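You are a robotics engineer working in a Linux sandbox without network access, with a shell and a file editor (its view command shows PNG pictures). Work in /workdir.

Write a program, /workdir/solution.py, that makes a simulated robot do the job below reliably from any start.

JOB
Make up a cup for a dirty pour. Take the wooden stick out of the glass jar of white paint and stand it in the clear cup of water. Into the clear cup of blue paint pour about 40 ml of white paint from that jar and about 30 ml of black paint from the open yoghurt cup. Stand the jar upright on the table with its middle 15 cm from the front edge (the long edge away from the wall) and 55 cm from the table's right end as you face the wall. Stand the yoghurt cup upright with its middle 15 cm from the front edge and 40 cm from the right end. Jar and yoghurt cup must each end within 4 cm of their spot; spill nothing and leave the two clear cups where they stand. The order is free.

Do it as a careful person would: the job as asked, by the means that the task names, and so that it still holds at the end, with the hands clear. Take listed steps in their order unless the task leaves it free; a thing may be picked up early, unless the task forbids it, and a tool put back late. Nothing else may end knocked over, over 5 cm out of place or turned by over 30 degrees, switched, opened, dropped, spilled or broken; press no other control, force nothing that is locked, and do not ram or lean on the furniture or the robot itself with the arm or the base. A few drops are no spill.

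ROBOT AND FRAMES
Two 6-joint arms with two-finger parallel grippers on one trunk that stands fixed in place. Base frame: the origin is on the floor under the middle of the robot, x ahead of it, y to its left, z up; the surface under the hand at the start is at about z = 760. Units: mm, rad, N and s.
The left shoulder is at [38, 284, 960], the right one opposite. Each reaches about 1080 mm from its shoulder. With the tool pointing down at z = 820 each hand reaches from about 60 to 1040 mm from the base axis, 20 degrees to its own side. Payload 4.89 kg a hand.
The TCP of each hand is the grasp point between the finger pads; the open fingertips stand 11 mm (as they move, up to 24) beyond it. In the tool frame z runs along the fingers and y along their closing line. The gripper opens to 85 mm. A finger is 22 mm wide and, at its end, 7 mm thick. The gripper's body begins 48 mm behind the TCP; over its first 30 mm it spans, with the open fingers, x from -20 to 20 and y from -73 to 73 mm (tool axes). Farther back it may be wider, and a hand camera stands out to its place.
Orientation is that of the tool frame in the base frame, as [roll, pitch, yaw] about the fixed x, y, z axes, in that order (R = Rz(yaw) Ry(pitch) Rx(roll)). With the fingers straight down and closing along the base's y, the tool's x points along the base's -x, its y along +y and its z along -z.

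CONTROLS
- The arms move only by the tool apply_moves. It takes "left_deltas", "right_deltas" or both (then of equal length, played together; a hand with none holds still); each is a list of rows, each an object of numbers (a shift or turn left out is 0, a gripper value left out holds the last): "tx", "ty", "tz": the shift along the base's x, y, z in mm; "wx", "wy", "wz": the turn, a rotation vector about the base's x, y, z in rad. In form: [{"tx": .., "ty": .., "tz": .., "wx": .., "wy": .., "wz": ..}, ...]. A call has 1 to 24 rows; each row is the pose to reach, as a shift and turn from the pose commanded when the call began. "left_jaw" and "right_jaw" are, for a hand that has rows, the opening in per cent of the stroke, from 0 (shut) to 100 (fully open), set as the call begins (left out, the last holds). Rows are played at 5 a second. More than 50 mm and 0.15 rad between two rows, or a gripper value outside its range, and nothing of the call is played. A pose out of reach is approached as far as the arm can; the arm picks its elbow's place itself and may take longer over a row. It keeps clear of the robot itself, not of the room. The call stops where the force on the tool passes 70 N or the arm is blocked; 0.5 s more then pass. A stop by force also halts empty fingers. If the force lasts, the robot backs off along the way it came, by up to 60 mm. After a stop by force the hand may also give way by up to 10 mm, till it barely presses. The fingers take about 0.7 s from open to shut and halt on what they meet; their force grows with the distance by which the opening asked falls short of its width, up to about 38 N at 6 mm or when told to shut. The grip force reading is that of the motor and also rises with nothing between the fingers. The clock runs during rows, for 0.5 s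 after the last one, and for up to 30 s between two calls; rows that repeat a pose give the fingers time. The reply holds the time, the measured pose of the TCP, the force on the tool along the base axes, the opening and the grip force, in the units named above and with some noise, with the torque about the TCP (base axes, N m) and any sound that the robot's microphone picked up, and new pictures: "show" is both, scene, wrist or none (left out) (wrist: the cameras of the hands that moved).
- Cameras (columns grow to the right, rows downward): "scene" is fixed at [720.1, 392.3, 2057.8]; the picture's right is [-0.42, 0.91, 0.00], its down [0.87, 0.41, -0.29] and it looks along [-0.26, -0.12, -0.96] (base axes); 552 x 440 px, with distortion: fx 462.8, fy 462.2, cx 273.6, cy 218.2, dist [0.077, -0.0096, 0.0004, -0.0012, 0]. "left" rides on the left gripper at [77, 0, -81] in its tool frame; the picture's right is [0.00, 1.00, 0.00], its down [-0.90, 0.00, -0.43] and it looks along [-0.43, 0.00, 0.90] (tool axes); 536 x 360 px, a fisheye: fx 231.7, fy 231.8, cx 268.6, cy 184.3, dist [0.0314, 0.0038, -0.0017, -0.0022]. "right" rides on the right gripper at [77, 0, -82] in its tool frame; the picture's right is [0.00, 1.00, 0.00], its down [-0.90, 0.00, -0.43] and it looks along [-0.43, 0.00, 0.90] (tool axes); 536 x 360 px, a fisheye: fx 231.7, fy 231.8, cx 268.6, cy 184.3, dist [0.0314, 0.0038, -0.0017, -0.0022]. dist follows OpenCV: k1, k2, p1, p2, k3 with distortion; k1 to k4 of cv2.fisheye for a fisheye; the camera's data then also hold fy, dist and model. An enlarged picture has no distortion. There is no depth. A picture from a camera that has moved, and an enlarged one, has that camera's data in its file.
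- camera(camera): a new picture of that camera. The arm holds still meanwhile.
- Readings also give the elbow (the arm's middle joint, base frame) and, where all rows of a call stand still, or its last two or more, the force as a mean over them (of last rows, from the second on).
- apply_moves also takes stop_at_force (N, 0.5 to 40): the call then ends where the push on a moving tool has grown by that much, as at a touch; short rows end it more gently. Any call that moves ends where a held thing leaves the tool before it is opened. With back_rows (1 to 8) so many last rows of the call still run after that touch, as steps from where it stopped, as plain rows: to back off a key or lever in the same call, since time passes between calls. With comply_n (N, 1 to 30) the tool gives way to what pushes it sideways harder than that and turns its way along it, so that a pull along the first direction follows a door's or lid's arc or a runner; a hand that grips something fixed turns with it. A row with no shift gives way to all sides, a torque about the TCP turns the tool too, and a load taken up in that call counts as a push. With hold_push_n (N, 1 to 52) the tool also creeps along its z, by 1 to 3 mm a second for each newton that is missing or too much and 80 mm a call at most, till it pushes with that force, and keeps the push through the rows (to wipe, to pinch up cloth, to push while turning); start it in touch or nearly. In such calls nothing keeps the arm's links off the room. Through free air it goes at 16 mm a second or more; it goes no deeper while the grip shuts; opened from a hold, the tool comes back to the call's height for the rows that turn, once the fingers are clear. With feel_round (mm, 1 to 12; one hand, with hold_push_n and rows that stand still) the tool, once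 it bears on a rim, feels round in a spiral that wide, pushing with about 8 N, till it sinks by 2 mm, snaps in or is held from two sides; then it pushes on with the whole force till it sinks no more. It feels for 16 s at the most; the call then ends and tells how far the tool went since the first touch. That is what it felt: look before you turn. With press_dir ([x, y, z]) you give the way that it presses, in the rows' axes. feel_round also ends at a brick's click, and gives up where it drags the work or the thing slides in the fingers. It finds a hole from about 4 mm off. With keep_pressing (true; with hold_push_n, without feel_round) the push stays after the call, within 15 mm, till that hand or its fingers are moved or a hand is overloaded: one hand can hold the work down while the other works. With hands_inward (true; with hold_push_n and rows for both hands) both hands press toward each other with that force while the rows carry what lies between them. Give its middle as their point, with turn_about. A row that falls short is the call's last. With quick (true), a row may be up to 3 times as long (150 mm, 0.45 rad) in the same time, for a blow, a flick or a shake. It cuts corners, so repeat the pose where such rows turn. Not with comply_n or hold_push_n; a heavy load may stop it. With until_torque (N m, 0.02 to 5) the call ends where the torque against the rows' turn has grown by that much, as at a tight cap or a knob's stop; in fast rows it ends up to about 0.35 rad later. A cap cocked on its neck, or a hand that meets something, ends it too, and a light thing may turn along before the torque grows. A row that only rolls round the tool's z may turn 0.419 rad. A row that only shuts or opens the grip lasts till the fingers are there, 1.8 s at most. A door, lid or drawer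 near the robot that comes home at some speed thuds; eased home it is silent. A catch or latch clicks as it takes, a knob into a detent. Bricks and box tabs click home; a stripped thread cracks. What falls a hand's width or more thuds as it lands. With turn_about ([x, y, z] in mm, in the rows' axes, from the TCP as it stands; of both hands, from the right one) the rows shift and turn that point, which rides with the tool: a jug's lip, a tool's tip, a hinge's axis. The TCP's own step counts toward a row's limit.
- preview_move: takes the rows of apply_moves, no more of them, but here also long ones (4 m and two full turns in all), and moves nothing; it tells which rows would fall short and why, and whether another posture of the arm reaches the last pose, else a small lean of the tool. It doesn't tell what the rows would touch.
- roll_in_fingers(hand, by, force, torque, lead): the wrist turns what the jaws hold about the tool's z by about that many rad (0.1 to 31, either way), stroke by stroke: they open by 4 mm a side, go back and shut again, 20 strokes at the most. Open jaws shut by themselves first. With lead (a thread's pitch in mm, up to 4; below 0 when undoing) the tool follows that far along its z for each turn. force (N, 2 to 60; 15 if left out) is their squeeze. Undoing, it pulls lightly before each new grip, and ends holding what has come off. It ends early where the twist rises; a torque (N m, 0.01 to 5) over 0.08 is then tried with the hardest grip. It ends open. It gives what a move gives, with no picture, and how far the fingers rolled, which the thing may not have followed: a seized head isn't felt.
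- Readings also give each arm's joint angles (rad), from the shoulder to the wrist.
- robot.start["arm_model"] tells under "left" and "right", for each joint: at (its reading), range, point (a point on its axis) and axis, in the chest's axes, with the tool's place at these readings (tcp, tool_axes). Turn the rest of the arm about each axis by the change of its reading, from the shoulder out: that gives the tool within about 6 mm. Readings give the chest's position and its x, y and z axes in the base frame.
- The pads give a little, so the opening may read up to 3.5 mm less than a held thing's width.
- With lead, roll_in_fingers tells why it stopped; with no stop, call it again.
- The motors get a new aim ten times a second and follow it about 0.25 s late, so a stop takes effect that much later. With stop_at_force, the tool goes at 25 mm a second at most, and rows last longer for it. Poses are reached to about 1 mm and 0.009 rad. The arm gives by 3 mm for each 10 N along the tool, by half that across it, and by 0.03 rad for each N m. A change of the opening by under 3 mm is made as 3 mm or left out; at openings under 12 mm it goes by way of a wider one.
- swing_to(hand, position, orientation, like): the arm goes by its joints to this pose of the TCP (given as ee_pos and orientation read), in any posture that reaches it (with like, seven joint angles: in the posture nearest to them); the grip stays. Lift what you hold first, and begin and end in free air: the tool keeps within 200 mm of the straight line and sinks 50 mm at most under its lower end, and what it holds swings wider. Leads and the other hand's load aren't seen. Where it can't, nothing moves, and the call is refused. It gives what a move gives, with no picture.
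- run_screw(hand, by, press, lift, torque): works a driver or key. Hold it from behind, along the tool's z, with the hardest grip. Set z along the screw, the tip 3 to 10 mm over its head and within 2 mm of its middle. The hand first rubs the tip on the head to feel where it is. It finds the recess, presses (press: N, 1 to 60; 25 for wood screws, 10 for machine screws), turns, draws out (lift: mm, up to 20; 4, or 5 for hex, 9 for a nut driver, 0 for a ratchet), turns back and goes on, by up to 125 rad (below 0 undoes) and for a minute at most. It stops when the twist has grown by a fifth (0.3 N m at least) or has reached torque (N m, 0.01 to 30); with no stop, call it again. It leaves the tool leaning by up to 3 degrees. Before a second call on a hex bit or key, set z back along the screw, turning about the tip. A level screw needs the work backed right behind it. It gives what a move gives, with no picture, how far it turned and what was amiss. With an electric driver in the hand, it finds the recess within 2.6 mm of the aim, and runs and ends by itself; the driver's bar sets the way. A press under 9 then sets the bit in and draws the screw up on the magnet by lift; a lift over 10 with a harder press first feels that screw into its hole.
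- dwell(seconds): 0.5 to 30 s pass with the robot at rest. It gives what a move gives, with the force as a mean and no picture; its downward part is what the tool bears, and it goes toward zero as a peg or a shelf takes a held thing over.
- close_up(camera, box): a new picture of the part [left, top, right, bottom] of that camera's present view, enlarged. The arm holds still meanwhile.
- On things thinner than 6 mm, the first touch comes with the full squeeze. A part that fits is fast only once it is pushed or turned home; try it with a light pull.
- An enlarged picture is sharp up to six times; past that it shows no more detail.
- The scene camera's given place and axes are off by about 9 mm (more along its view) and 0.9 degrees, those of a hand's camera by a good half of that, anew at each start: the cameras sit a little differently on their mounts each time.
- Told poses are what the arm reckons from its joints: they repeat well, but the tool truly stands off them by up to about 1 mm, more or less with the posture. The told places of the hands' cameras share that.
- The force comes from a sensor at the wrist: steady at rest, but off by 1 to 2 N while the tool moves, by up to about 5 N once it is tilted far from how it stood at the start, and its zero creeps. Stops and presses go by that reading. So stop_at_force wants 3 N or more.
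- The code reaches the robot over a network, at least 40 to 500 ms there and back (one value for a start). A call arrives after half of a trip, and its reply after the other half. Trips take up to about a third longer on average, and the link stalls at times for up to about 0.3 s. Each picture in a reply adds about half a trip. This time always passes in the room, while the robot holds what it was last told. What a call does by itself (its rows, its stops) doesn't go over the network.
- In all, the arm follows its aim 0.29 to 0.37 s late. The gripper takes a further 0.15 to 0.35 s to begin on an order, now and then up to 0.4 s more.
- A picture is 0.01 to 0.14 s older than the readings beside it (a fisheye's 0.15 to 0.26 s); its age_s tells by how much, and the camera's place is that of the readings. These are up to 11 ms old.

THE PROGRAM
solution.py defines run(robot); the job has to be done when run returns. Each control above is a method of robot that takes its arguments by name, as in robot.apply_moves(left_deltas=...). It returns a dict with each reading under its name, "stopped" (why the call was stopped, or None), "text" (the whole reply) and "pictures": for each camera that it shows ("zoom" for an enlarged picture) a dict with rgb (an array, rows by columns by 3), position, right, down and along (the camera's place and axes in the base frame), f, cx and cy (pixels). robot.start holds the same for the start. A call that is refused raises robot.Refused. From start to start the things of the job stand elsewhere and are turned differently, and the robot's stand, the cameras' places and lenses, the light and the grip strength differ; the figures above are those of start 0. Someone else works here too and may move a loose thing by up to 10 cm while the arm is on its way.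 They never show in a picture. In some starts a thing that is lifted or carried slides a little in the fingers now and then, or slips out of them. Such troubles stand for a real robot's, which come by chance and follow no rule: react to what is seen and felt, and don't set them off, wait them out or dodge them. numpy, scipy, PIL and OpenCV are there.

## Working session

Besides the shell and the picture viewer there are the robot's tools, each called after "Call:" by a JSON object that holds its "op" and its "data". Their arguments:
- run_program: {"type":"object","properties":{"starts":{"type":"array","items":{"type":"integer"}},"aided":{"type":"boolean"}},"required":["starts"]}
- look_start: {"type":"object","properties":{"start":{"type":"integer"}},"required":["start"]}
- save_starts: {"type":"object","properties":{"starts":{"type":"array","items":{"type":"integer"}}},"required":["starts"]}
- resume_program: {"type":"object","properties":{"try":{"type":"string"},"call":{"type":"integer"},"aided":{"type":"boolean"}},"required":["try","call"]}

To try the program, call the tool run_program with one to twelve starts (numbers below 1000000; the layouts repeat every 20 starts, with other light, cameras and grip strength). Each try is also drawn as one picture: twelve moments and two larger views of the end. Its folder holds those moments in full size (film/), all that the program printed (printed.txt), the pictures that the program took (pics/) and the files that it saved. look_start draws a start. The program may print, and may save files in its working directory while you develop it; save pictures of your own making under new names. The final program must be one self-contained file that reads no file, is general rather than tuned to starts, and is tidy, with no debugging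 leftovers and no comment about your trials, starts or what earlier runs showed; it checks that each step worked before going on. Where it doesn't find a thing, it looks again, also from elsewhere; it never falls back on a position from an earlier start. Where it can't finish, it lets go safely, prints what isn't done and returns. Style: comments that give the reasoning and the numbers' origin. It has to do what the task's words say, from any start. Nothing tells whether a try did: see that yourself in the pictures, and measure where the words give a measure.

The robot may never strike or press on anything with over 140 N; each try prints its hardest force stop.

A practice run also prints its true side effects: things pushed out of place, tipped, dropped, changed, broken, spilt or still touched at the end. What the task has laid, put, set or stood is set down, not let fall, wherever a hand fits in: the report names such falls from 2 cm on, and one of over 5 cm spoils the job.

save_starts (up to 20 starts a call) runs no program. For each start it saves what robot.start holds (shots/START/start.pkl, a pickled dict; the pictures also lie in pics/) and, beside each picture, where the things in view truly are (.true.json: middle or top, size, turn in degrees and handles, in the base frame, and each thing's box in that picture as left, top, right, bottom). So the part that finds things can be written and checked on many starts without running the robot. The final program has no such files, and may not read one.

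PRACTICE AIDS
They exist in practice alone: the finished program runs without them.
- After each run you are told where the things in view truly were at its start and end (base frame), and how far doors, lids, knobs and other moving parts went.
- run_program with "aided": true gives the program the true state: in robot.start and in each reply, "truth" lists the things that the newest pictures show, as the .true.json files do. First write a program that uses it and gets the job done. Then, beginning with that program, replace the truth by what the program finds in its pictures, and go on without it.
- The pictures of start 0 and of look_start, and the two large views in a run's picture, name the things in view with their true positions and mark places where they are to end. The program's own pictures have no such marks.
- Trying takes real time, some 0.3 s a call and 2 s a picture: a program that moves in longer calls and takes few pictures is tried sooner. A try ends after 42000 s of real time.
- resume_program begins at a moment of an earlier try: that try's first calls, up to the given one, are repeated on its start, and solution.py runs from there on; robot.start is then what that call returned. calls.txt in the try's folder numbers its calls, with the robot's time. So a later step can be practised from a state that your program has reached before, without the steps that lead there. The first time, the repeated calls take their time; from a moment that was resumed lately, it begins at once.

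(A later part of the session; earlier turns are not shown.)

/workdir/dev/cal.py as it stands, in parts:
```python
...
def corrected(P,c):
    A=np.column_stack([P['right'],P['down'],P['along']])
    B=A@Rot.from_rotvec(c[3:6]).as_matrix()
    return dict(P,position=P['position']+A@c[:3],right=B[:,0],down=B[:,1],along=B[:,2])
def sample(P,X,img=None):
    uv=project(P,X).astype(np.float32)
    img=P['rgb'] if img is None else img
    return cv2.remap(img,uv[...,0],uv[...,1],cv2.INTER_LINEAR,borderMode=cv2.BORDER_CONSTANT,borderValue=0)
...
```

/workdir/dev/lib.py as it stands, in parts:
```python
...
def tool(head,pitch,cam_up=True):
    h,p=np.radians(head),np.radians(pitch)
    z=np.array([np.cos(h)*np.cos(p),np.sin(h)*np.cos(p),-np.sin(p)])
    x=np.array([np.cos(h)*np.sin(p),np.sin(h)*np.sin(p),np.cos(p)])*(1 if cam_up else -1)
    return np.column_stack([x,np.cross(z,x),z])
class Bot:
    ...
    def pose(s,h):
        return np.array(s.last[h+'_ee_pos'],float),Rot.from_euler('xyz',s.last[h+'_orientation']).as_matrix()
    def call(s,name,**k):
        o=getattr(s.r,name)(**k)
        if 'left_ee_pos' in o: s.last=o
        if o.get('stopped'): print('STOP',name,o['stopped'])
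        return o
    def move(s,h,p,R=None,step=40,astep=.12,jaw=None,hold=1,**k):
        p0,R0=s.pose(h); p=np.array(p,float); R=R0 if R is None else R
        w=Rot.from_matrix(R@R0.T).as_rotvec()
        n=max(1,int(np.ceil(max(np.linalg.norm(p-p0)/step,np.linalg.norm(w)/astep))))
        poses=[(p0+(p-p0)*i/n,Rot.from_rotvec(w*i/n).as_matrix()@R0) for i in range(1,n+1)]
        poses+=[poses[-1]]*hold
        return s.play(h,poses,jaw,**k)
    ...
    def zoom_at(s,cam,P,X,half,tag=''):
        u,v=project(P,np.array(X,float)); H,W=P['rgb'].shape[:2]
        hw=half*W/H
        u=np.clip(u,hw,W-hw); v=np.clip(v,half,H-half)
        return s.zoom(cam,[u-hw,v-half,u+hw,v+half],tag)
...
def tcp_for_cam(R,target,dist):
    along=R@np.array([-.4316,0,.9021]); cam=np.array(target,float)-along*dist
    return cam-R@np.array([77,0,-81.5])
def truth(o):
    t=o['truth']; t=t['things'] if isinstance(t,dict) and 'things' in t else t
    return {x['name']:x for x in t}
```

```bash
cd /workdir/dev; cat > t_l.py <<'EOF'
for f in ('lib','cal','fcal'): exec(open(f'/workdir/dev/{f}.py').read())
L=lambda f:pickle.load(open(f,'rb'))
c=np.array([1,-1.93,-4.17,0,0,0.]); cr=np.r_[-1.1,1.0,-4.5,np.radians([-.17,-.58,-.7])]
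def unroll(P,cup,z0,k=6):
    d=np.r_[cup,0]-P['position']; d[2]=0; d/=np.linalg.norm(d); s=np.cross(d,[0,0,1])
    u,z=np.meshgrid(np.arange(-45,45,1/k),np.arange(110,-20,-1/k))
    im=sample(P,np.r_[cup,z0]+u[...,None]*s+z[...,None]*np.array([0,0,1.]))[...,::-1].copy()
    for t in range(-40,45,10): im[::5,(t+45)*k]=(0,160,0)
    for t in range(-10,110,10): im[(110-t)*k,::5]=(0,160,0) if t else (0,0,255)
    print(P['position'],np.linalg.norm(P['position'][:2]-cup))
    return im
r='/workdir/runs/006_start0/'
j=np.array([519,-296.])-18*np.array([np.cos(np.radians(65)),np.sin(np.radians(65))])
ims=[unroll(corrected(L('/workdir/runs/003_start0/p004_jarside.pkl'),cr),np.array([743,89.]),760),unroll(corrected(L(r+'p011_obs.pkl'),c),j,863),unroll(corrected(L(r+'p031_wend.pkl'),c),j,848)]
cv2.imwrite('/workdir/view/m.png',np.hstack(ims))
EOF
python3 t_l.py
```

```text
[581.47 -48.49 930.48] 212.11923923668263
[ 359.7  -103.14  922.77] 258.38378050537193
[ 359.6  -103.04  922.97] 258.5237245859282
```

View /workdir/view/m.png

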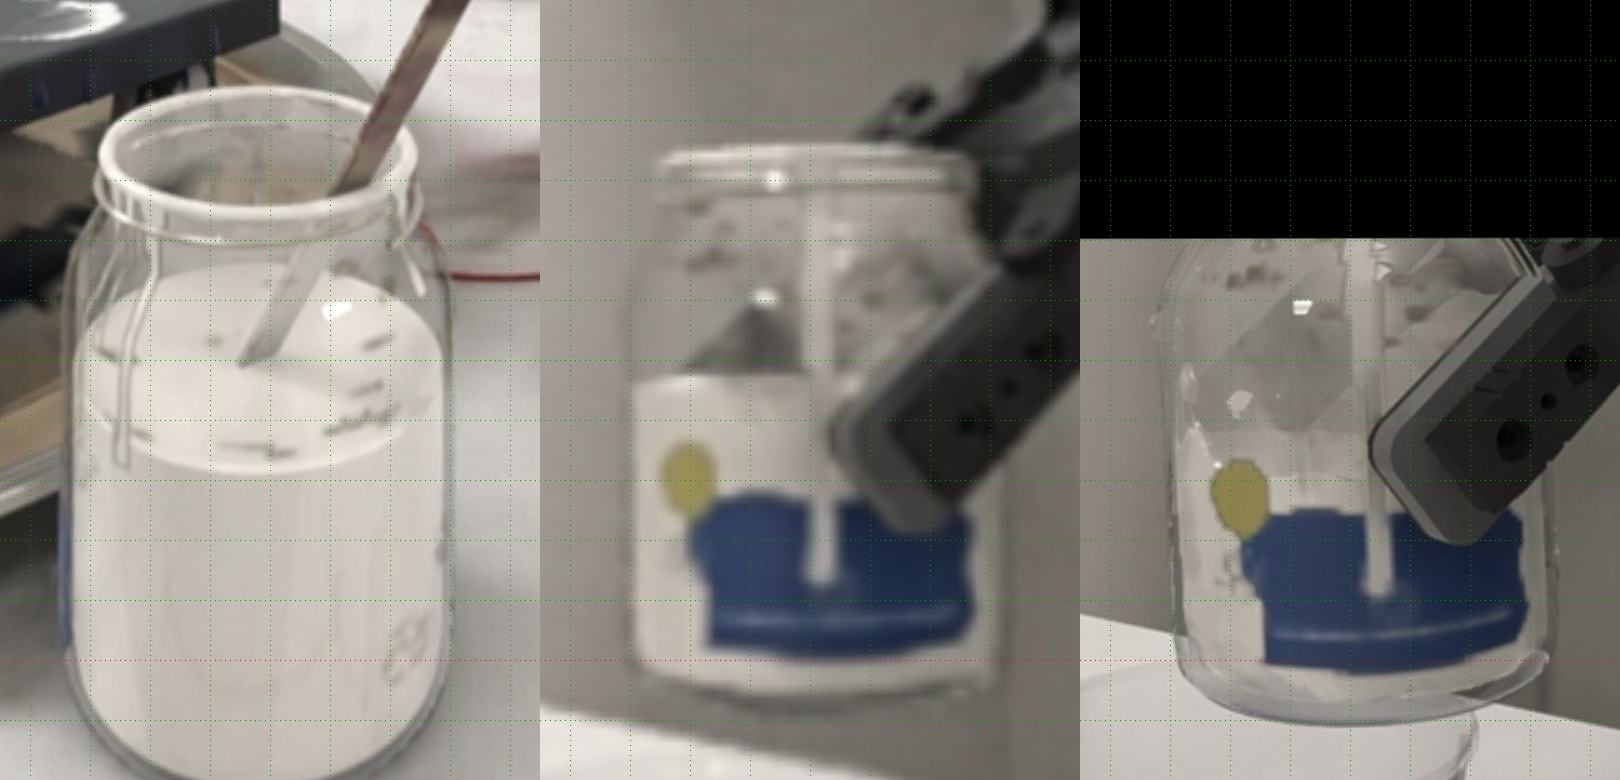

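```bash
cd /workdir/dev; cat > e7.py <<'EOF'
def unit(h): return np.array([np.cos(np.radians(h)),np.sin(np.radians(h)),0.])
UP=np.array([0,0,1.])
KEYS=('stir stick','mixing cup','paint jar','cup of blue','yoghurt cup')
class B2(Bot):
    def __init__(s,robot):
        super().__init__(robot); s.T=truth(robot.start); s.T0=dict(s.T)
    def see(s,o,P,tag):
        T=truth(o)
        for k,v in T.items():
            if k in s.T and 'centre' in v and (np.abs(np.array(v['centre'])-s.T[k]['centre']).max()>3) and k not in ('small riser cup','lid') and k!=getattr(s,'held',None):
                print('MOVED',tag,k,s.T[k]['centre'],s.T[k].get('yaw'),'->',v['centre'],v.get('yaw'),v.get('tilt'))
        s.T.update(T)
        P=dict(P,truth=dict(s.T),pose={h:s.pose(h) for h in ('left','right')},opening={h:s.last[h+'_opening'] for h in ('left','right')})
        pickle.dump(P,open(f'p{s.n:03d}_{tag}.pkl','wb')); s.n+=1
        return P
    def pic(s,cam,tag=''):
        o=s.call('camera',camera=cam); return s.see(o,o['pictures'][cam],tag)
    def zoom(s,cam,box,tag=''):
        o=s.call('close_up',camera=cam,box=[int(v) for v in box]); return s.see(o,o['pictures']['zoom'],tag)
    def c(s,k): return np.array(s.T[k]['centre'],float)
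    def inhand(s,k,tag):
        s.pic('right',tag); p,R=s.pose('right'); t=s.T[k]
        print('  ',tag,s.last['t'],'rel',R.T@(s.c(k)-p),'tilt',t['tilt'],'yaw',t['yaw'],'open',s.last['right_opening'],s.last['right_grip_force'])
def above(b,xy,h,head=70):
    R=tool(head,64.4); return b.move('right',tcp_for_cam(R,[xy[0],xy[1],760],h),R,step=48,astep=.145)
def run(robot):
    b=B2(robot)
    R=tool(0,115,False)
    for h,y in (('left',330),('right',-330)):
        b.move(h,tcp_for_cam(R,[420,y,760],400),R,step=48,astep=.145); b.pic(h,'cal_'+h)
    b.move('left',[400,500,1100],tool(0,90,False))
    b.move('right',[500,-280,1050],tool(110,90),step=48,astep=.145)
    for i,xy in enumerate(((550,-280),(800,-220),(800,40),(550,100))):
        above(b,xy,370); b.pic('right',f'sv{i}')
    above(b,b.c('mixing cup'),300); P=b.pic('right','wat'); b.zoom_at('right',P,b.c('mixing cup'),70,'watz')
    for tries in range(3):
        for i,dx in enumerate((-60,40)):
            above(b,b.c('paint jar')[:2]+[dx,-40],290); P=b.pic('right',f'st{i}'); b.zoom_at('right',P,b.c('paint jar')+[0,0,40],85,f'stz{i}')
        st=b.T['stir stick']
        if st['tilt']<30: print('stick lies'); break
        el=np.radians(st['tilt']); d=unit(st['yaw'])*np.cos(el)+UP*np.sin(el)
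        g=b.c('stir stick')+70*d
        z=-d; x=unit(st['yaw']-90); R=np.column_stack([x,np.cross(z,x),z])
        b.move('right',g+70*d,R,jaw=40,step=48,astep=.145); P=b.pic('right','stpre')
        if np.linalg.norm(b.c('stir stick')+70*d-g)>4: continue
        b.move('right',g,R,step=15); b.pic('right','stat')
        o=b.move('right',g,R,jaw=0,hold=6); b.held='stir stick'; b.inhand(b.held,'stgrip')
        o=b.move('right',g+110*d,R,step=10); b.inhand(b.held,'stout')
        if o['stopped']: b.held=None; b.move('right',g+110*d,R,jaw=100); continue
        w=b.c('mixing cup'); Rv=tool(st['yaw']+90,90,False)
        o=b.move('right',np.r_[w[:2],1010],Rv,step=25); b.inhand(b.held,'stover')
        if o['stopped']: b.held=None; break
        w=b.c('mixing cup'); b.move('right',np.r_[w[:2],1010],Rv)
        b.move('right',np.r_[w[:2],915],Rv,step=15)
        o=b.move('right',np.r_[w[:2],892],Rv,step=2,stop_at_force=3); print('touch',o['right_ee_pos'],o['right_wrist_force'])
        el=np.radians(65); d=unit(st['yaw'])*np.cos(el)+UP*np.sin(el); R=np.column_stack([x,np.cross(-d,x),-d])
        g=np.r_[w[:2],765]-14*unit(st['yaw'])+140*d
        b.move('right',np.r_[w[:2],908],Rv);b.move('right',g,R,step=8,astep=.06); b.inhand(b.held,'stin')
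        b.move('right',g,R,jaw=35,hold=5); b.held=None
        b.move('right',g+60*d,R,step=15); b.pic('right','strel')
        b.move('right',g+90*d,R,jaw=100)
        for i,dx in enumerate((-60,40)):
            above(b,w[:2]+[dx,-40],290); P=b.pic('right',f'sw{i}'); b.zoom_at('right',P,w+[0,0,40],85,f'swz{i}')
        break
    b.move('right',b.pose('right')[0]+[0,0,30],jaw=100)
    front=b.T['table front strip']['top']
    for name,key,pitch,gh,back,w,goal in (('j','paint jar',50,47,8,50,300),('y','yoghurt cup',48,54,3,58,450)):
      for tries in range(4):
        if b.T[key]['tilt']>20: break
        pos=b.c(key); head=50 if name=='j' else (b.T[key]['yaw']+90+50-10)%90+10
        R=tool(head,pitch); g=np.r_[pos[:2],760+gh]-back*R[:,2]
        b.move('right',g-100*R[:,2]+[0,0,70],R,jaw=100); b.move('right',g-100*R[:,2],R)
        P=b.pic('right',name+'pre')
        if np.linalg.norm(b.c(key)-pos)>4: b.move('right',g-100*R[:,2]+[0,0,70],R); continue
        b.move('right',g,R,step=15); b.pic('right',name+'at')
        o=b.move('right',g,R,jaw=w/.85,hold=7); b.held=key
        if not o['stopped']:
            b.inhand(key,name+'grip'); o=b.move('right',g+[0,0,115],R,step=10); b.inhand(key,name+'up')
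        if o['stopped']:
            b.held=None; print('lost at',o['right_ee_pos'],o['right_opening']); b.move('right',b.pose('right')[0],jaw=100,hold=4); b.move('right',g-100*R[:,2]+[0,0,70],R); b.pic('right',name+'lost'); continue
        blue=b.c('cup of blue'); R=tool(65,pitch)
        o=b.move('right',np.r_[blue[:2],865+gh]-25*unit(65),R,step=20,astep=.06); b.inhand(key,name+'over')
        if o['stopped']: break
        o=b.move('right',b.pose('right')[0],tool(65,pitch+32),astep=.06); b.inhand(key,name+'tilt')
        Ro=tool(-50,50,False); po=tcp_for_cam(Ro,b.c('cup of blue')+[0,0,10],270)
        b.move('left',po+[0,60,170],Ro,step=48,astep=.145); b.move('left',po,Ro)
        PO=b.pic('left','obs'); b.zoom_at('left',PO,b.c('cup of blue')+[0,0,10],55,name+'o0')
        b.move('left',po+[0,60,170],Ro); b.move('left',[400,500,1100],tool(0,90,False),step=48,astep=.145)
        o=b.move('right',b.pose('right')[0],R,astep=.06); b.inhand(key,name+'back')
        R=tool(70,pitch); g=np.array([front[0]+15,front[1]-goal,760+gh])-back*R[:,2]
        o=b.move('right',g+[0,0,105],R,step=20,astep=.06); b.inhand(key,name+'goal')
        if o['stopped']: break
        b.move('right',g+[0,0,12],R,step=15)
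        o=b.move('right',g+[0,0,-12],R,step=2,stop_at_force=4); print('touch',o['right_ee_pos'][2]-g[2])
        b.move('right',b.pose('right')[0],R,jaw=100,hold=6); b.held=None
        b.move('right',g-100*R[:,2],R,step=15); b.pic('right',name+'set'); b.move('right',g-100*R[:,2]+[0,0,70],R)
        break
EOF
cat lib.py e7.py > ../solution.py
```

```text
(no output)
```

Call:
{"op": "run_program", "data": {"starts": [1,2,3,5,8,11,16,19], "aided": true}}

```text
start 1: the program ran to its end; ended at 167 s after 110 calls; force stops 0; side effects: none; picture: runs/009_start1/film.png
truly, at the start (base frame, mm): stir stick middle [791.0, 130.0, 824.0], turned -99.0 degrees; mixing cup middle [512.0, 219.0, 801.0], turned 51.0 degrees; paint jar middle [793.0, 139.0, 802.0], turned -90.0 degrees; cup of blue middle [590.0, -260.0, 801.0], turned 68.0 degrees; table front strip top [465.0, 350.0, 760.0], turned -90.0 degrees; yoghurt cup middle [922.0, 102.0, 788.0], turned -90.0 degrees; small riser cup middle [726.0, 305.0, 780.0], turned -90.0 degrees; flower painting middle [831.0, 377.0, 805.0], turned -91.0 degrees; small riser cup middle [729.0, 453.0, 780.0], turned -90.0 degrees; round drip tray middle [825.0, 381.0, 770.0], turned -90.0 degrees; pulling string middle [759.0, 80.0, 761.0]; small riser cup middle [932.0, 300.0, 780.0], turned -90.0 degrees
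truly, at the end (base frame, mm): stir stick middle [509.0, 200.0, 822.0], turned -99.0 degrees; mixing cup middle [512.0, 219.0, 801.0], turned 51.0 degrees; paint jar middle [481.0, 51.0, 802.0], turned -69.0 degrees; cup of blue middle [590.0, -260.0, 801.0], turned 68.0 degrees; table front strip top [465.0, 350.0, 760.0], turned -90.0 degrees; yoghurt cup middle [481.0, -100.0, 788.0], turned -71.0 degrees; kitchen scale tare button middle [794.0, -365.0, 779.0], slid to -0.0 (shut 0.0, open 2.0); pulling string middle [759.0, 80.0, 761.0]
truly, parts that move: kitchen scale tare button slides from 0 (shut) to 2 (open) mm: -0 at the start, -0 to -0 on the way, -0 at the end
   stgrip 32.2 rel [-0.45  0.01 68.87] tilt 58 yaw -99.0 open 1.5 33.2
   stout 35.5 rel [ 0.06  0.6  69.12] tilt 58 yaw -99.0 open 1.5 32.5
   stover 39.2 rel [ 0.33  0.87 69.  ] tilt 90 yaw -130.0 open 1.5 33.1
STOP apply_moves stopped in row 9 (right hand): the force on the tool changed by as much as was asked; the commanded pose now lies on the row's line, as far along as the tool got
touch [512.0, 218.4, 902.9] [-0.1, 0.8, 1.1]
   stin 49.1 rel [ 0.81  0.7  68.76] tilt 64 yaw -99.0 open 1.5 32.8
MOVED strel stir stick [509.0, 204.0, 830.0] -99.0 -> [509.0, 200.0, 822.0] -99.0 55
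   jgrip 70.5 rel [-2.63  0.17 12.28] tilt 0 yaw -89.0 open 64.5 39.6
   jup 74.0 rel [-2.75  0.31 12.18] tilt 0 yaw -89.0 open 64.5 39.5
   jover 80.7 rel [-1.95 -0.27 11.56] tilt 0 yaw -74.0 open 64.5 39.8
   jtilt 83.8 rel [-1.76 -0.52 12.17] tilt 32 yaw -69.0 open 64.5 39.9
   jback 98.2 rel [-2.11  0.21 11.84] tilt 0 yaw -74.0 open 64.5 39.7
   jgoal 102.9 rel [-2.75 -0.2  11.55] tilt 0 yaw -69.0 open 64.5 39.9
STOP apply_moves stopped in row 9 (right hand): the force on the tool changed by as much as was asked; the commanded pose now lies on the row's line, as far along as the tool got
touch 0.2716444550482038
MOVED jset paint jar [480.0, 51.0, 907.0] -69.0 -> [481.0, 51.0, 802.0] -69.0 0
   ygrip 124.1 rel [-18.08   0.52  22.75] tilt 0 yaw -91.0 open 61.2 14.2
   yup 127.6 rel [-18.16   0.84  22.95] tilt 0 yaw -91.0 open 61.2 13.9
   yover 134.7 rel [-17.86   0.72  22.95] tilt 0 yaw -76.0 open 61.2 14.0
   ytilt 137.8 rel [-17.29   1.14  22.59] tilt 32 yaw -71.0 open 61.2 13.5
   yback 152.2 rel [-17.03   1.33  22.74] tilt 0 yaw -76.0 open 61.2 13.6
   ygoal 155.6 rel [-17.57   1.41  22.8 ] tilt 0 yaw -71.0 open 61.2 14.0
STOP apply_moves stopped in row 9 (right hand): the force on the tool changed by as much as was asked; the commanded pose now lies on the row's line, as far along as the tool got
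touch 0.3705655235678478
MOVED yset yoghurt cup [481.0, -100.0, 892.0] -71.0 -> [481.0, -100.0, 788.0] -71.0 0

start 2: the program ran to its end; ended at 196 s after 110 calls; force stops 0; side effects: none; picture: runs/009_start2/film.png
truly, at the start (base frame, mm): stir stick middle [791.0, 81.0, 824.0], turned -99.0 degrees; mixing cup middle [542.0, 193.0, 801.0], turned 113.0 degrees; paint jar middle [793.0, 90.0, 802.0], turned -90.0 degrees; cup of blue middle [602.0, -326.0, 801.0], turned 51.0 degrees; table front strip top [465.0, 300.0, 760.0], turned -90.0 degrees; yoghurt cup middle [922.0, 52.0, 788.0], turned -90.0 degrees; small riser cup middle [726.0, 255.0, 780.0], turned -90.0 degrees; small riser cup middle [729.0, 403.0, 780.0], turned -90.0 degrees; flower painting middle [831.0, 327.0, 805.0], turned -91.0 degrees; pulling string middle [759.0, 30.0, 761.0]
truly, at the end (base frame, mm): stir stick middle [539.0, 174.0, 822.0], turned -98.0 degrees; mixing cup middle [542.0, 193.0, 801.0], turned 113.0 degrees; paint jar middle [480.0, -1.0, 802.0], turned -70.0 degrees; cup of blue middle [602.0, -326.0, 801.0], turned 51.0 degrees; table front strip top [465.0, 300.0, 760.0], turned -90.0 degrees; yoghurt cup middle [481.0, -150.0, 788.0], turned -71.0 degrees; kitchen scale tare button middle [794.0, -415.0, 779.0], slid to -0.0 (shut 0.0, open 2.0); pulling string middle [759.0, 30.0, 761.0]
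truly, parts that move: kitchen scale tare button slides from 0 (shut) to 2 (open) mm: -0 at the start, -0 to -0 on the way, -0 at the end
   stgrip 39.5 rel [-0.06  0.62 69.46] tilt 58 yaw -99.0 open 1.6 24.7
   stout 43.3 rel [ 0.1   1.   69.17] tilt 58 yaw -98.0 open 1.6 24.6
   stover 47.5 rel [ 0.33  0.12 69.7 ] tilt 89 yaw -112.0 open 1.6 25.1
STOP apply_moves stopped in row 9 (right hand): the force on the tool changed by as much as was asked; the commanded pose now lies on the row's line, as far along as the tool got
touch [541.2, 193.2, 902.5] [0.1, -0.1, 0.3]
   stin 58.8 rel [-0.08 -0.32 68.96] tilt 65 yaw -98.0 open 1.6 25.1
MOVED strel stir stick [539.0, 177.0, 830.0] -98.0 -> [539.0, 174.0, 822.0] -98.0 55
   jgrip 84.6 rel [-3.59  0.23 11.18] tilt 0 yaw -90.0 open 64.3 31.9
   jup 88.7 rel [-3.37 -0.39 11.3 ] tilt 0 yaw -90.0 open 64.3 32.5
   jover 96.0 rel [-3.31  0.18 10.56] tilt 0 yaw -75.0 open 64.3 31.9
   jtilt 99.7 rel [-2.64  0.29 11.14] tilt 32 yaw -70.0 open 64.3 31.9
   jback 117.0 rel [-2.91  0.58 10.84] tilt 0 yaw -75.0 open 64.3 32.0
   jgoal 122.5 rel [-3.97 -0.5  10.77] tilt 0 yaw -70.0 open 64.3 31.3
STOP apply_moves stopped in row 9 (right hand): the force on the tool changed by as much as was asked; the commanded pose now lies on the row's line, as far along as the tool got
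touch -0.6283555449517735
MOVED jset paint jar [480.0, -1.0, 908.0] -70.0 -> [480.0, -1.0, 802.0] -70.0 0
   ygrip 146.1 rel [-17.72   0.96  22.68] tilt 0 yaw -91.0 open 62.0 14.2
   yup 150.1 rel [-18.35   0.81  23.05] tilt 1 yaw -91.0 open 62.0 14.3
   yover 157.9 rel [-18.     0.56  23.47] tilt 1 yaw -76.0 open 62.0 13.9
   ytilt 161.5 rel [-17.95   1.34  23.23] tilt 32 yaw -72.0 open 62.0 13.9
   yback 178.6 rel [-17.94   0.46  22.59] tilt 1 yaw -76.0 open 62.0 13.9
   ygoal 182.8 rel [-17.73   0.19  23.08] tilt 1 yaw -71.0 open 62.0 13.7
STOP apply_moves stopped in row 8 (right hand): the force on the tool changed by as much as was asked; the commanded pose now lies on the row's line, as far along as the tool got
touch 0.770565523567825
MOVED yset yoghurt cup [480.0, -150.0, 892.0] -71.0 -> [481.0, -150.0, 788.0] -71.0 0

start 3: the program ran to its end; ended at 190 s after 108 calls; force stops 0; side effects: none; picture: runs/009_start3/film.png
truly, at the start (base frame, mm): stir stick middle [791.0, 130.0, 824.0], turned -99.0 degrees; mixing cup middle [553.0, 226.0, 801.0], turned 71.0 degrees; paint jar middle [793.0, 139.0, 802.0], turned -90.0 degrees; cup of blue middle [578.0, -135.0, 801.0], turned -165.0 degrees; table front strip top [465.0, 350.0, 760.0], turned -90.0 degrees; yoghurt cup middle [922.0, 102.0, 788.0], turned -90.0 degrees; small riser cup middle [726.0, 305.0, 780.0], turned -90.0 degrees; small riser cup middle [729.0, 453.0, 780.0], turned -90.0 degrees
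truly, at the end (base frame, mm): stir stick middle [550.0, 207.0, 822.0], turned -100.0 degrees; mixing cup middle [553.0, 226.0, 801.0], turned 71.0 degrees; paint jar middle [480.0, 51.0, 802.0], turned -69.0 degrees; cup of blue middle [578.0, -135.0, 801.0], turned -165.0 degrees; table front strip top [465.0, 350.0, 760.0], turned -90.0 degrees; yoghurt cup middle [481.0, -102.0, 788.0], turned -71.0 degrees; kitchen scale tare button middle [794.0, -365.0, 779.0], slid to -0.0 (shut 0.0, open 2.0); pulling string middle [759.0, 80.0, 761.0]
truly, parts that move: kitchen scale tare button slides from 0 (shut) to 2 (open) mm: -0 at the start, -0 to -0 on the way, -0 at the end
   stgrip 40.4 rel [-0.07  0.03 69.17] tilt 58 yaw -99.0 open 1.6 28.2
   stout 44.3 rel [-0.44 -0.02 69.39] tilt 58 yaw -99.0 open 1.6 27.8
   stover 48.4 rel [-0.84  0.46 69.8 ] tilt 90 yaw -98.0 open 1.6 27.7
STOP apply_moves stopped in row 9 (right hand): the force on the tool changed by as much as was asked; the commanded pose now lies on the row's line, as far along as the tool got
touch [553.1, 225.9, 903.6] [-0.3, -0.1, 0.3]
   stin 59.6 rel [ 0.04  0.33 68.97] tilt 65 yaw -100.0 open 1.6 28.0
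MOVED strel stir stick [551.0, 211.0, 830.0] -100.0 -> [550.0, 207.0, 822.0] -100.0 55
   jgrip 86.1 rel [-2.9  -0.12 11.66] tilt 0 yaw -90.0 open 64.5 34.6
   jup 90.3 rel [-2.38 -0.05 12.35] tilt 0 yaw -90.0 open 64.5 34.2
   jover 95.8 rel [-2.17 -0.49 11.55] tilt 1 yaw -74.0 open 64.5 34.9
   jtilt 99.6 rel [-1.72 -0.07 11.98] tilt 32 yaw -70.0 open 64.5 34.7
   jback 115.5 rel [-1.99 -0.8  11.68] tilt 0 yaw -74.0 open 64.5 34.8
   jgoal 119.6 rel [-2.19 -0.31 11.97] tilt 0 yaw -70.0 open 64.5 34.9
STOP apply_moves stopped in row 9 (right hand): the force on the tool changed by as much as was asked; the commanded pose now lies on the row's line, as far along as the tool got
touch -0.32835554495181896
MOVED jset paint jar [480.0, 51.0, 907.0] -70.0 -> [480.0, 51.0, 802.0] -69.0 0
   ygrip 143.7 rel [-18.05   1.17  21.82] tilt 0 yaw -91.0 open 61.6 15.2
   yup 147.8 rel [-18.77   1.21  21.85] tilt 0 yaw -91.0 open 61.6 14.7
   yover 154.0 rel [-17.91   1.37  21.56] tilt 1 yaw -76.0 open 61.6 14.8
   ytilt 157.7 rel [-18.5    1.03  21.3 ] tilt 32 yaw -72.0 open 61.6 14.5
   yback 173.6 rel [-18.22   1.32  21.83] tilt 0 yaw -76.0 open 61.6 14.7
   ygoal 176.6 rel [-18.82   0.82  21.54] tilt 0 yaw -71.0 open 61.6 14.3
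STOP apply_moves stopped in row 9 (right hand): the force on the tool changed by as much as was asked; the commanded pose now lies on the row's line, as far along as the tool got
touch -0.12943447643215222
MOVED yset yoghurt cup [480.0, -101.0, 892.0] -71.0 -> [481.0, -102.0, 788.0] -71.0 0

start 5: the program ran to its end; ended at 159 s after 108 calls; force stops 0; side effects: none; picture: runs/009_start5/film.png
truly, at the start (base frame, mm): stir stick middle [791.0, 130.0, 824.0], turned -99.0 degrees; mixing cup middle [533.0, 248.0, 801.0], turned -43.0 degrees; paint jar middle [793.0, 139.0, 802.0], turned -90.0 degrees; cup of blue middle [641.0, -134.0, 801.0], turned -18.0 degrees; table front strip top [465.0, 350.0, 760.0], turned -90.0 degrees; yoghurt cup middle [922.0, 102.0, 788.0], turned -90.0 degrees; kitchen scale tare button middle [794.0, -365.0, 779.0], slid to -0.0 (shut 0.0, open 2.0); small riser cup middle [726.0, 305.0, 780.0], turned -90.0 degrees; spare string middle [865.0, -153.0, 761.0]; kitchen scale middle [880.0, -310.0, 769.0], turned -90.0 degrees; flower painting middle [831.0, 377.0, 805.0], turned -91.0 degrees; small riser cup middle [729.0, 453.0, 780.0], turned -90.0 degrees
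truly, at the end (base frame, mm): stir stick middle [531.0, 229.0, 822.0], turned -100.0 degrees; mixing cup middle [533.0, 248.0, 801.0], turned -43.0 degrees; paint jar middle [480.0, 50.0, 802.0], turned -69.0 degrees; cup of blue middle [641.0, -134.0, 801.0], turned -18.0 degrees; table front strip top [465.0, 350.0, 760.0], turned -90.0 degrees; yoghurt cup middle [480.0, -101.0, 788.0], turned -72.0 degrees; kitchen scale tare button middle [794.0, -365.0, 779.0], slid to -0.0 (shut 0.0, open 2.0); pulling string middle [759.0, 80.0, 761.0]
truly, parts that move: kitchen scale tare button slides from 0 (shut) to 2 (open) mm: -0 at the start, -0 to -0 on the way, -0 at the end
   stgrip 32.5 rel [-0.62  0.38 69.93] tilt 58 yaw -99.0 open 1.7 23.2
   stout 36.0 rel [-0.3   0.03 69.63] tilt 58 yaw -101.0 open 1.7 22.9
   stover 39.8 rel [-1.26 -0.13 70.3 ] tilt 90 yaw -164.0 open 1.7 22.7
STOP apply_moves stopped in row 9 (right hand): the force on the tool changed by as much as was asked; the commanded pose now lies on the row's line, as far along as the tool got
touch [533.0, 247.9, 903.7] [-0.2, 0.6, 1.1]
   stin 49.5 rel [-1.02 -0.57 69.7 ] tilt 65 yaw -99.0 open 1.7 23.3
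MOVED strel stir stick [531.0, 232.0, 829.0] -99.0 -> [531.0, 229.0, 822.0] -100.0 55
   jgrip 70.9 rel [-3.41  0.02 11.67] tilt 0 yaw -89.0 open 64.4 30.0
   jup 74.5 rel [-2.97 -0.13 11.2 ] tilt 1 yaw -89.0 open 64.4 29.7
   jover 79.0 rel [-2.93 -0.4  11.53] tilt 0 yaw -74.0 open 64.4 29.8
   jtilt 82.1 rel [-2.95 -0.48 10.9 ] tilt 32 yaw -69.0 open 64.4 29.6
   jback 95.9 rel [-2.09  0.3  11.28] tilt 1 yaw -74.0 open 64.4 30.0
   jgoal 99.6 rel [-2.92  0.36 11.12] tilt 0 yaw -69.0 open 64.4 29.4
STOP apply_moves stopped in row 9 (right hand): the force on the tool changed by as much as was asked; the commanded pose now lies on the row's line, as far along as the tool got
touch -0.12835554495177348
MOVED jset paint jar [480.0, 50.0, 908.0] -69.0 -> [480.0, 50.0, 802.0] -69.0 0
   ygrip 120.1 rel [-18.08   1.2   22.48] tilt 0 yaw -91.0 open 61.9 9.6
   yup 123.7 rel [-18.41   1.49  21.64] tilt 0 yaw -91.0 open 61.9 9.7
   yover 128.8 rel [-18.25   0.63  22.05] tilt 0 yaw -76.0 open 61.9 9.4
   ytilt 131.9 rel [-17.93   0.95  22.06] tilt 32 yaw -72.0 open 61.9 9.1
   yback 145.6 rel [-17.95   0.65  22.19] tilt 0 yaw -77.0 open 61.9 9.7
   ygoal 148.5 rel [-17.97   1.52  22.05] tilt 0 yaw -71.0 open 61.9 9.1
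STOP apply_moves stopped in row 8 (right hand): the force on the tool changed by as much as was asked; the commanded pose now lies on the row's line, as far along as the tool got
touch 0.3705655235678478
MOVED yset yoghurt cup [481.0, -101.0, 893.0] -71.0 -> [480.0, -101.0, 788.0] -72.0 0

start 8: the program ran to its end; ended at 153 s after 108 calls; force stops 0; side effects: none; picture: runs/009_start8/film.png
truly, at the start (base frame, mm): stir stick middle [741.0, 130.0, 824.0], turned -99.0 degrees; mixing cup middle [471.0, 227.0, 801.0], turned 31.0 degrees; paint jar middle [743.0, 139.0, 802.0], turned -90.0 degrees; cup of blue middle [556.0, -76.0, 801.0], turned 115.0 degrees; table front strip top [415.0, 350.0, 760.0], turned -90.0 degrees; yoghurt cup middle [872.0, 102.0, 788.0], turned -90.0 degrees; small riser cup middle [676.0, 305.0, 780.0], turned -90.0 degrees; flower painting middle [781.0, 377.0, 805.0], turned -91.0 degrees; small riser cup middle [679.0, 453.0, 780.0], turned -90.0 degrees; round drip tray middle [775.0, 381.0, 770.0], turned -90.0 degrees; pulling string middle [709.0, 80.0, 761.0]; spare string middle [815.0, -153.0, 761.0]; kitchen scale tare button middle [744.0, -365.0, 779.0], slid to -0.0 (shut 0.0, open 2.0)
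truly, at the end (base frame, mm): stir stick middle [467.0, 209.0, 822.0], turned -100.0 degrees; mixing cup middle [471.0, 227.0, 801.0], turned 31.0 degrees; paint jar middle [430.0, 50.0, 802.0], turned -70.0 degrees; cup of blue middle [556.0, -76.0, 801.0], turned 115.0 degrees; table front strip top [415.0, 350.0, 760.0], turned -90.0 degrees; yoghurt cup middle [431.0, -101.0, 788.0], turned -71.0 degrees; small riser cup middle [679.0, 453.0, 780.0], turned -90.0 degrees; kitchen scale tare button middle [744.0, -365.0, 779.0], slid to -0.0 (shut 0.0, open 2.0); pulling string middle [709.0, 80.0, 761.0]
truly, parts that move: kitchen scale tare button slides from 0 (shut) to 2 (open) mm: -0 at the start, -0 to -0 on the way, -0 at the end
   stgrip 31.6 rel [ 0.82 -0.09 70.49] tilt 58 yaw -99.0 open 1.6 16.7
   stout 34.8 rel [ 0.86  0.58 69.97] tilt 58 yaw -99.0 open 1.6 16.4
   stover 38.5 rel [ 0.62  0.1  70.2 ] tilt 90 yaw -54.0 open 1.6 16.5
STOP apply_moves stopped in row 9 (right hand): the force on the tool changed by as much as was asked; the commanded pose now lies on the row's line, as far along as the tool got
touch [470.8, 227.2, 903.2] [-0.5, -0.3, 1.2]
   stin 48.0 rel [ 1.22 -0.68 69.21] tilt 65 yaw -98.0 open 1.6 16.6
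MOVED strel stir stick [467.0, 211.0, 829.0] -98.0 -> [467.0, 209.0, 822.0] -100.0 55
   jgrip 68.8 rel [-3.68  0.16 11.66] tilt 0 yaw -90.0 open 64.5 23.0
   jup 72.2 rel [-3.36  0.21 11.93] tilt 0 yaw -90.0 open 64.5 22.0
   jover 76.5 rel [-3.23 -0.5  11.25] tilt 0 yaw -75.0 open 64.5 22.5
   jtilt 79.5 rel [-3.56  0.44 11.82] tilt 32 yaw -70.0 open 64.5 23.0
   jback 92.1 rel [-3.08 -0.09 12.03] tilt 0 yaw -75.0 open 64.5 22.8
   jgoal 95.2 rel [-3.33 -0.63 11.57] tilt 0 yaw -70.0 open 64.5 22.9
STOP apply_moves stopped in row 9 (right hand): the force on the tool changed by as much as was asked; the commanded pose now lies on the row's line, as far along as the tool got
touch 0.3716444550482265
MOVED jset paint jar [429.0, 50.0, 907.0] -70.0 -> [430.0, 50.0, 802.0] -70.0 0
   ygrip 115.9 rel [-18.4    1.12  22.07] tilt 0 yaw -91.0 open 61.6 11.6
   yup 119.4 rel [-18.52   0.46  22.21] tilt 1 yaw -91.0 open 61.6 11.8
   yover 124.4 rel [-18.32   0.76  22.12] tilt 1 yaw -75.0 open 61.6 11.7
   ytilt 127.5 rel [-17.74   0.91  22.95] tilt 32 yaw -71.0 open 61.6 11.6
   yback 140.1 rel [-18.29   1.23  22.42] tilt 0 yaw -76.0 open 61.6 10.9
   ygoal 142.3 rel [-18.2    0.57  22.5 ] tilt 0 yaw -70.0 open 61.6 11.5
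STOP apply_moves stopped in row 8 (right hand): the force on the tool changed by as much as was asked; the commanded pose now lies on the row's line, as far along as the tool got
touch 0.5705655235677796
MOVED yset yoghurt cup [430.0, -101.0, 892.0] -70.0 -> [431.0, -101.0, 788.0] -71.0 0

start 11: the program ran to its end; ended at 164 s after 108 calls; force stops 0; side effects: none; picture: runs/009_start11/film.png
truly, at the start (base frame, mm): stir stick middle [841.0, 30.0, 824.0], turned -99.0 degrees; mixing cup middle [600.0, 111.0, 801.0], turned -11.0 degrees; paint jar middle [843.0, 39.0, 802.0], turned -90.0 degrees; cup of blue middle [690.0, -240.0, 801.0], turned -6.0 degrees; table front strip top [515.0, 250.0, 760.0], turned -90.0 degrees; yoghurt cup middle [972.0, 2.0, 788.0], turned -90.0 degrees; small riser cup middle [776.0, 205.0, 780.0], turned -90.0 degrees; small riser cup middle [779.0, 353.0, 780.0], turned -90.0 degrees; flower painting middle [881.0, 277.0, 805.0], turned -91.0 degrees
truly, at the end (base frame, mm): stir stick middle [597.0, 93.0, 822.0], turned -99.0 degrees; mixing cup middle [600.0, 112.0, 801.0], turned -11.0 degrees; paint jar middle [531.0, -48.0, 802.0], turned -64.0 degrees; cup of blue middle [690.0, -240.0, 801.0], turned -6.0 degrees; table front strip top [515.0, 250.0, 760.0], turned -90.0 degrees; yoghurt cup middle [531.0, -200.0, 788.0], turned -72.0 degrees; kitchen scale tare button middle [844.0, -465.0, 779.0], slid to -0.0 (shut 0.0, open 2.0); pulling string middle [809.0, -20.0, 761.0]
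truly, parts that move: kitchen scale tare button slides from 0 (shut) to 2 (open) mm: -0 at the start, -0 to -0 on the way, -0 at the end
   stgrip 34.2 rel [ 0.22  0.01 69.81] tilt 58 yaw -99.0 open 1.6 16.4
   stout 37.6 rel [ 0.73  0.48 69.67] tilt 58 yaw -99.0 open 1.6 16.3
   stover 41.1 rel [-0.11 -0.19 70.2 ] tilt 89 yaw -84.0 open 1.6 16.1
STOP apply_moves stopped in row 8 (right hand): the force on the tool changed by as much as was asked; the commanded pose now lies on the row's line, as far along as the tool got
touch [599.7, 110.7, 903.9] [0.3, 0.8, 1.3]
   stin 51.0 rel [ 0.24  0.44 69.92] tilt 65 yaw -99.0 open 1.6 16.3
MOVED strel stir stick [598.0, 95.0, 829.0] -99.0 -> [597.0, 93.0, 822.0] -99.0 55
   jgrip 72.8 rel [-2.61  0.44 12.03] tilt 0 yaw -90.0 open 64.4 23.1
   jup 76.3 rel [-2.68  0.5  11.69] tilt 0 yaw -90.0 open 64.4 22.1
   jover 80.8 rel [-3.01 -0.25 11.64] tilt 1 yaw -75.0 open 64.4 22.3
   jtilt 84.0 rel [-3.45  0.21 12.75] tilt 30 yaw -68.0 open 64.4 23.1
   jback 98.7 rel [-3.23  0.   13.03] tilt 1 yaw -72.0 open 64.4 22.8
   jgoal 102.4 rel [-2.89  0.49 12.75] tilt 2 yaw -67.0 open 64.4 23.0
STOP apply_moves stopped in row 8 (right hand): the force on the tool changed by as much as was asked; the commanded pose now lies on the row's line, as far along as the tool got
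touch 2.8716444550482265
MOVED jset paint jar [530.0, -50.0, 906.0] -67.0 -> [531.0, -48.0, 802.0] -64.0 0
   ygrip 123.5 rel [-17.98   0.95  22.29] tilt 0 yaw -91.0 open 62.0 11.2
   yup 127.0 rel [-17.46   0.62  22.5 ] tilt 0 yaw -91.0 open 62.0 11.0
   yover 132.2 rel [-19.79   1.23  26.04] tilt 2 yaw -77.0 open 62.0 11.4
   ytilt 135.3 rel [-20.66   1.07  25.7 ] tilt 30 yaw -73.0 open 62.0 11.3
   yback 150.1 rel [-20.67   1.07  25.65] tilt 2 yaw -77.0 open 62.0 10.9
   ygoal 153.1 rel [-20.3    0.99  25.33] tilt 2 yaw -72.0 open 62.0 10.9
STOP apply_moves stopped in row 6 (right hand): the force on the tool changed by as much as was asked; the commanded pose now lies on the row's line, as far along as the tool got
touch 5.170565523567802
MOVED yset yoghurt cup [531.0, -200.0, 888.0] -72.0 -> [531.0, -200.0, 788.0] -72.0 0

start 16: the program ran to its end; ended at 173 s after 108 calls; force stops 0; side effects: none; picture: runs/009_start16/film.png
truly, at the start (base frame, mm): stir stick middle [841.0, 130.0, 824.0], turned -99.0 degrees; mixing cup middle [588.0, 245.0, 801.0], turned -161.0 degrees; paint jar middle [843.0, 139.0, 802.0], turned -90.0 degrees; cup of blue middle [712.0, -192.0, 801.0], turned 90.0 degrees; table front strip top [515.0, 350.0, 760.0], turned -90.0 degrees; yoghurt cup middle [972.0, 102.0, 788.0], turned -90.0 degrees; small riser cup middle [776.0, 305.0, 780.0], turned -90.0 degrees; small riser cup middle [779.0, 453.0, 780.0], turned -90.0 degrees; flower painting middle [881.0, 377.0, 805.0], turned -91.0 degrees; kitchen scale tare button middle [844.0, -365.0, 779.0], slid to -0.0 (shut 0.0, open 2.0); round drip tray middle [875.0, 381.0, 770.0], turned -90.0 degrees
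truly, at the end (base frame, mm): stir stick middle [584.0, 227.0, 822.0], turned -99.0 degrees; mixing cup middle [588.0, 245.0, 801.0], turned -161.0 degrees; paint jar middle [530.0, 51.0, 802.0], turned -70.0 degrees; cup of blue middle [712.0, -192.0, 801.0], turned 90.0 degrees; table front strip top [515.0, 350.0, 760.0], turned -90.0 degrees; yoghurt cup middle [531.0, -101.0, 788.0], turned -71.0 degrees; kitchen scale tare button middle [844.0, -365.0, 779.0], slid to -0.0 (shut 0.0, open 2.0); pulling string middle [809.0, 80.0, 761.0]
truly, parts that move: kitchen scale tare button slides from 0 (shut) to 2 (open) mm: -0 at the start, -0 to -0 on the way, -0 at the end
   stgrip 35.4 rel [ 0.54  0.4  69.35] tilt 58 yaw -99.0 open 1.5 35.0
   stout 38.9 rel [ 0.88  0.65 69.31] tilt 58 yaw -99.0 open 1.5 34.5
   stover 42.9 rel [ 1.04 -0.14 69.09] tilt 89 yaw -149.0 open 1.5 34.5
STOP apply_moves stopped in row 9 (right hand): the force on the tool changed by as much as was asked; the commanded pose now lies on the row's line, as far along as the tool got
touch [587.9, 245.0, 903.4] [0.9, -0.4, 1.4]
   stin 53.2 rel [ 0.71  0.3  69.88] tilt 65 yaw -99.0 open 1.5 34.5
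MOVED strel stir stick [585.0, 230.0, 829.0] -99.0 -> [584.0, 227.0, 822.0] -99.0 55
   jgrip 76.5 rel [-3.09  0.07 12.04] tilt 0 yaw -90.0 open 64.2 41.5
   jup 80.2 rel [-2.55 -0.1  11.97] tilt 0 yaw -90.0 open 64.2 41.9
   jover 85.4 rel [-2.83 -0.52 11.55] tilt 1 yaw -75.0 open 64.2 41.7
   jtilt 88.7 rel [-2.54 -0.07 11.86] tilt 32 yaw -70.0 open 64.2 41.6
   jback 103.7 rel [-2.65 -0.28 11.72] tilt 0 yaw -74.0 open 64.2 42.3
   jgoal 108.3 rel [-2.06  0.37 11.98] tilt 0 yaw -70.0 open 64.2 41.8
STOP apply_moves stopped in row 9 (right hand): the force on the tool changed by as much as was asked; the commanded pose now lies on the row's line, as far along as the tool got
touch -0.028355544951750744
MOVED jset paint jar [531.0, 51.0, 908.0] -70.0 -> [530.0, 51.0, 802.0] -70.0 0
   ygrip 130.2 rel [-18.22   1.27  22.64] tilt 0 yaw -91.0 open 61.6 12.4
   yup 133.9 rel [-18.18   0.45  22.51] tilt 1 yaw -91.0 open 61.6 12.6
   yover 139.5 rel [-18.63   0.69  23.06] tilt 0 yaw -76.0 open 61.6 12.3
   ytilt 142.8 rel [-18.38   1.18  22.64] tilt 33 yaw -71.0 open 61.6 11.9
   yback 157.7 rel [-18.12   0.67  22.71] tilt 0 yaw -76.0 open 61.6 12.3
   ygoal 161.3 rel [-18.81   1.23  22.89] tilt 0 yaw -71.0 open 61.6 12.4
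STOP apply_moves stopped in row 8 (right hand): the force on the tool changed by as much as was asked; the commanded pose now lies on the row's line, as far along as the tool got
touch 0.9705655235678705
MOVED yset yoghurt cup [531.0, -101.0, 892.0] -71.0 -> [531.0, -101.0, 788.0] -71.0 0

start 19: the program ran to its end; ended at 183 s after 108 calls; force stops 0; side effects: none; picture: runs/009_start19/film.png
truly, at the start (base frame, mm): stir stick middle [791.0, 131.0, 824.0], turned -99.0 degrees; mixing cup middle [547.0, 228.0, 801.0], turned 101.0 degrees; paint jar middle [793.0, 140.0, 802.0], turned -90.0 degrees; cup of blue middle [622.0, -94.0, 801.0], turned -56.0 degrees; table front strip top [465.0, 350.0, 760.0], turned -90.0 degrees; yoghurt cup middle [922.0, 102.0, 788.0], turned -90.0 degrees; small riser cup middle [726.0, 305.0, 780.0], turned -90.0 degrees; small riser cup middle [729.0, 453.0, 780.0], turned -90.0 degrees; flower painting middle [831.0, 377.0, 805.0], turned -91.0 degrees
truly, at the end (base frame, mm): stir stick middle [544.0, 211.0, 822.0], turned -98.0 degrees; mixing cup middle [547.0, 229.0, 801.0], turned 101.0 degrees; paint jar middle [480.0, 51.0, 802.0], turned -70.0 degrees; cup of blue middle [622.0, -94.0, 801.0], turned -56.0 degrees; table front strip top [465.0, 350.0, 760.0], turned -90.0 degrees; yoghurt cup middle [481.0, -100.0, 788.0], turned -72.0 degrees; kitchen scale tare button middle [794.0, -365.0, 779.0], slid to -0.0 (shut 0.0, open 2.0); pulling string middle [759.0, 80.0, 761.0]
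truly, parts that move: kitchen scale tare button slides from 0 (shut) to 2 (open) mm: -0 at the start, -0 to -0 on the way, -0 at the end
   stgrip 39.7 rel [-0.22 -0.74 69.08] tilt 58 yaw -99.0 open 1.4 15.7
   stout 43.5 rel [ 0.41  0.28 69.42] tilt 58 yaw -99.0 open 1.4 16.2
   stover 47.8 rel [ 0.45  0.4  70.2 ] tilt 90 yaw -61.0 open 1.4 16.3
STOP apply_moves stopped in row 8 (right hand): the force on the tool changed by as much as was asked; the commanded pose now lies on the row's line, as far along as the tool got
touch [547.1, 228.6, 904.5] [-0.8, 0.2, 0.3]
   stin 58.8 rel [ 0.58  0.27 70.2 ] tilt 65 yaw -99.0 open 1.4 16.2
MOVED strel stir stick [544.0, 213.0, 829.0] -99.0 -> [544.0, 211.0, 822.0] -98.0 55
   jgrip 84.8 rel [-2.98  0.21 12.25] tilt 0 yaw -90.0 open 64.4 22.8
   jup 88.8 rel [-2.57  0.15 11.92] tilt 1 yaw -90.0 open 64.4 22.9
   jover 93.6 rel [-3.69 -0.25 12.07] tilt 1 yaw -75.0 open 64.4 23.2
   jtilt 97.3 rel [-3.42  0.23 12.24] tilt 32 yaw -70.0 open 64.4 22.7
   jback 112.6 rel [-2.75  0.68 12.04] tilt 0 yaw -75.0 open 64.4 22.3
   jgoal 116.4 rel [-2.8  -0.09 12.4 ] tilt 0 yaw -70.0 open 64.4 22.9
STOP apply_moves stopped in row 9 (right hand): the force on the tool changed by as much as was asked; the commanded pose now lies on the row's line, as far along as the tool got
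touch 0.17164445504818104
MOVED jset paint jar [480.0, 51.0, 907.0] -70.0 -> [480.0, 51.0, 802.0] -70.0 0
   ygrip 140.0 rel [-18.43   0.96  22.57] tilt 0 yaw -92.0 open 61.6 12.6
   yup 144.0 rel [-20.14   0.85  24.8 ] tilt 2 yaw -92.0 open 61.6 12.7
   yover 149.5 rel [-22.8    1.96  28.6 ] tilt 3 yaw -78.0 open 61.6 13.3
   ytilt 153.2 rel [-22.66   1.53  28.2 ] tilt 29 yaw -73.0 open 61.6 12.6
   yback 168.4 rel [-23.61   1.12  28.94] tilt 3 yaw -77.0 open 61.6 13.4
   ygoal 171.5 rel [-22.55   1.83  28.54] tilt 3 yaw -72.0 open 61.6 12.8
STOP apply_moves stopped in row 5 (right hand): the force on the tool changed by as much as was asked; the commanded pose now lies on the row's line, as far along as the tool got
touch 8.47056552356787
MOVED yset yoghurt cup [482.0, -101.0, 884.0] -72.0 -> [481.0, -100.0, 788.0] -72.0 0
```

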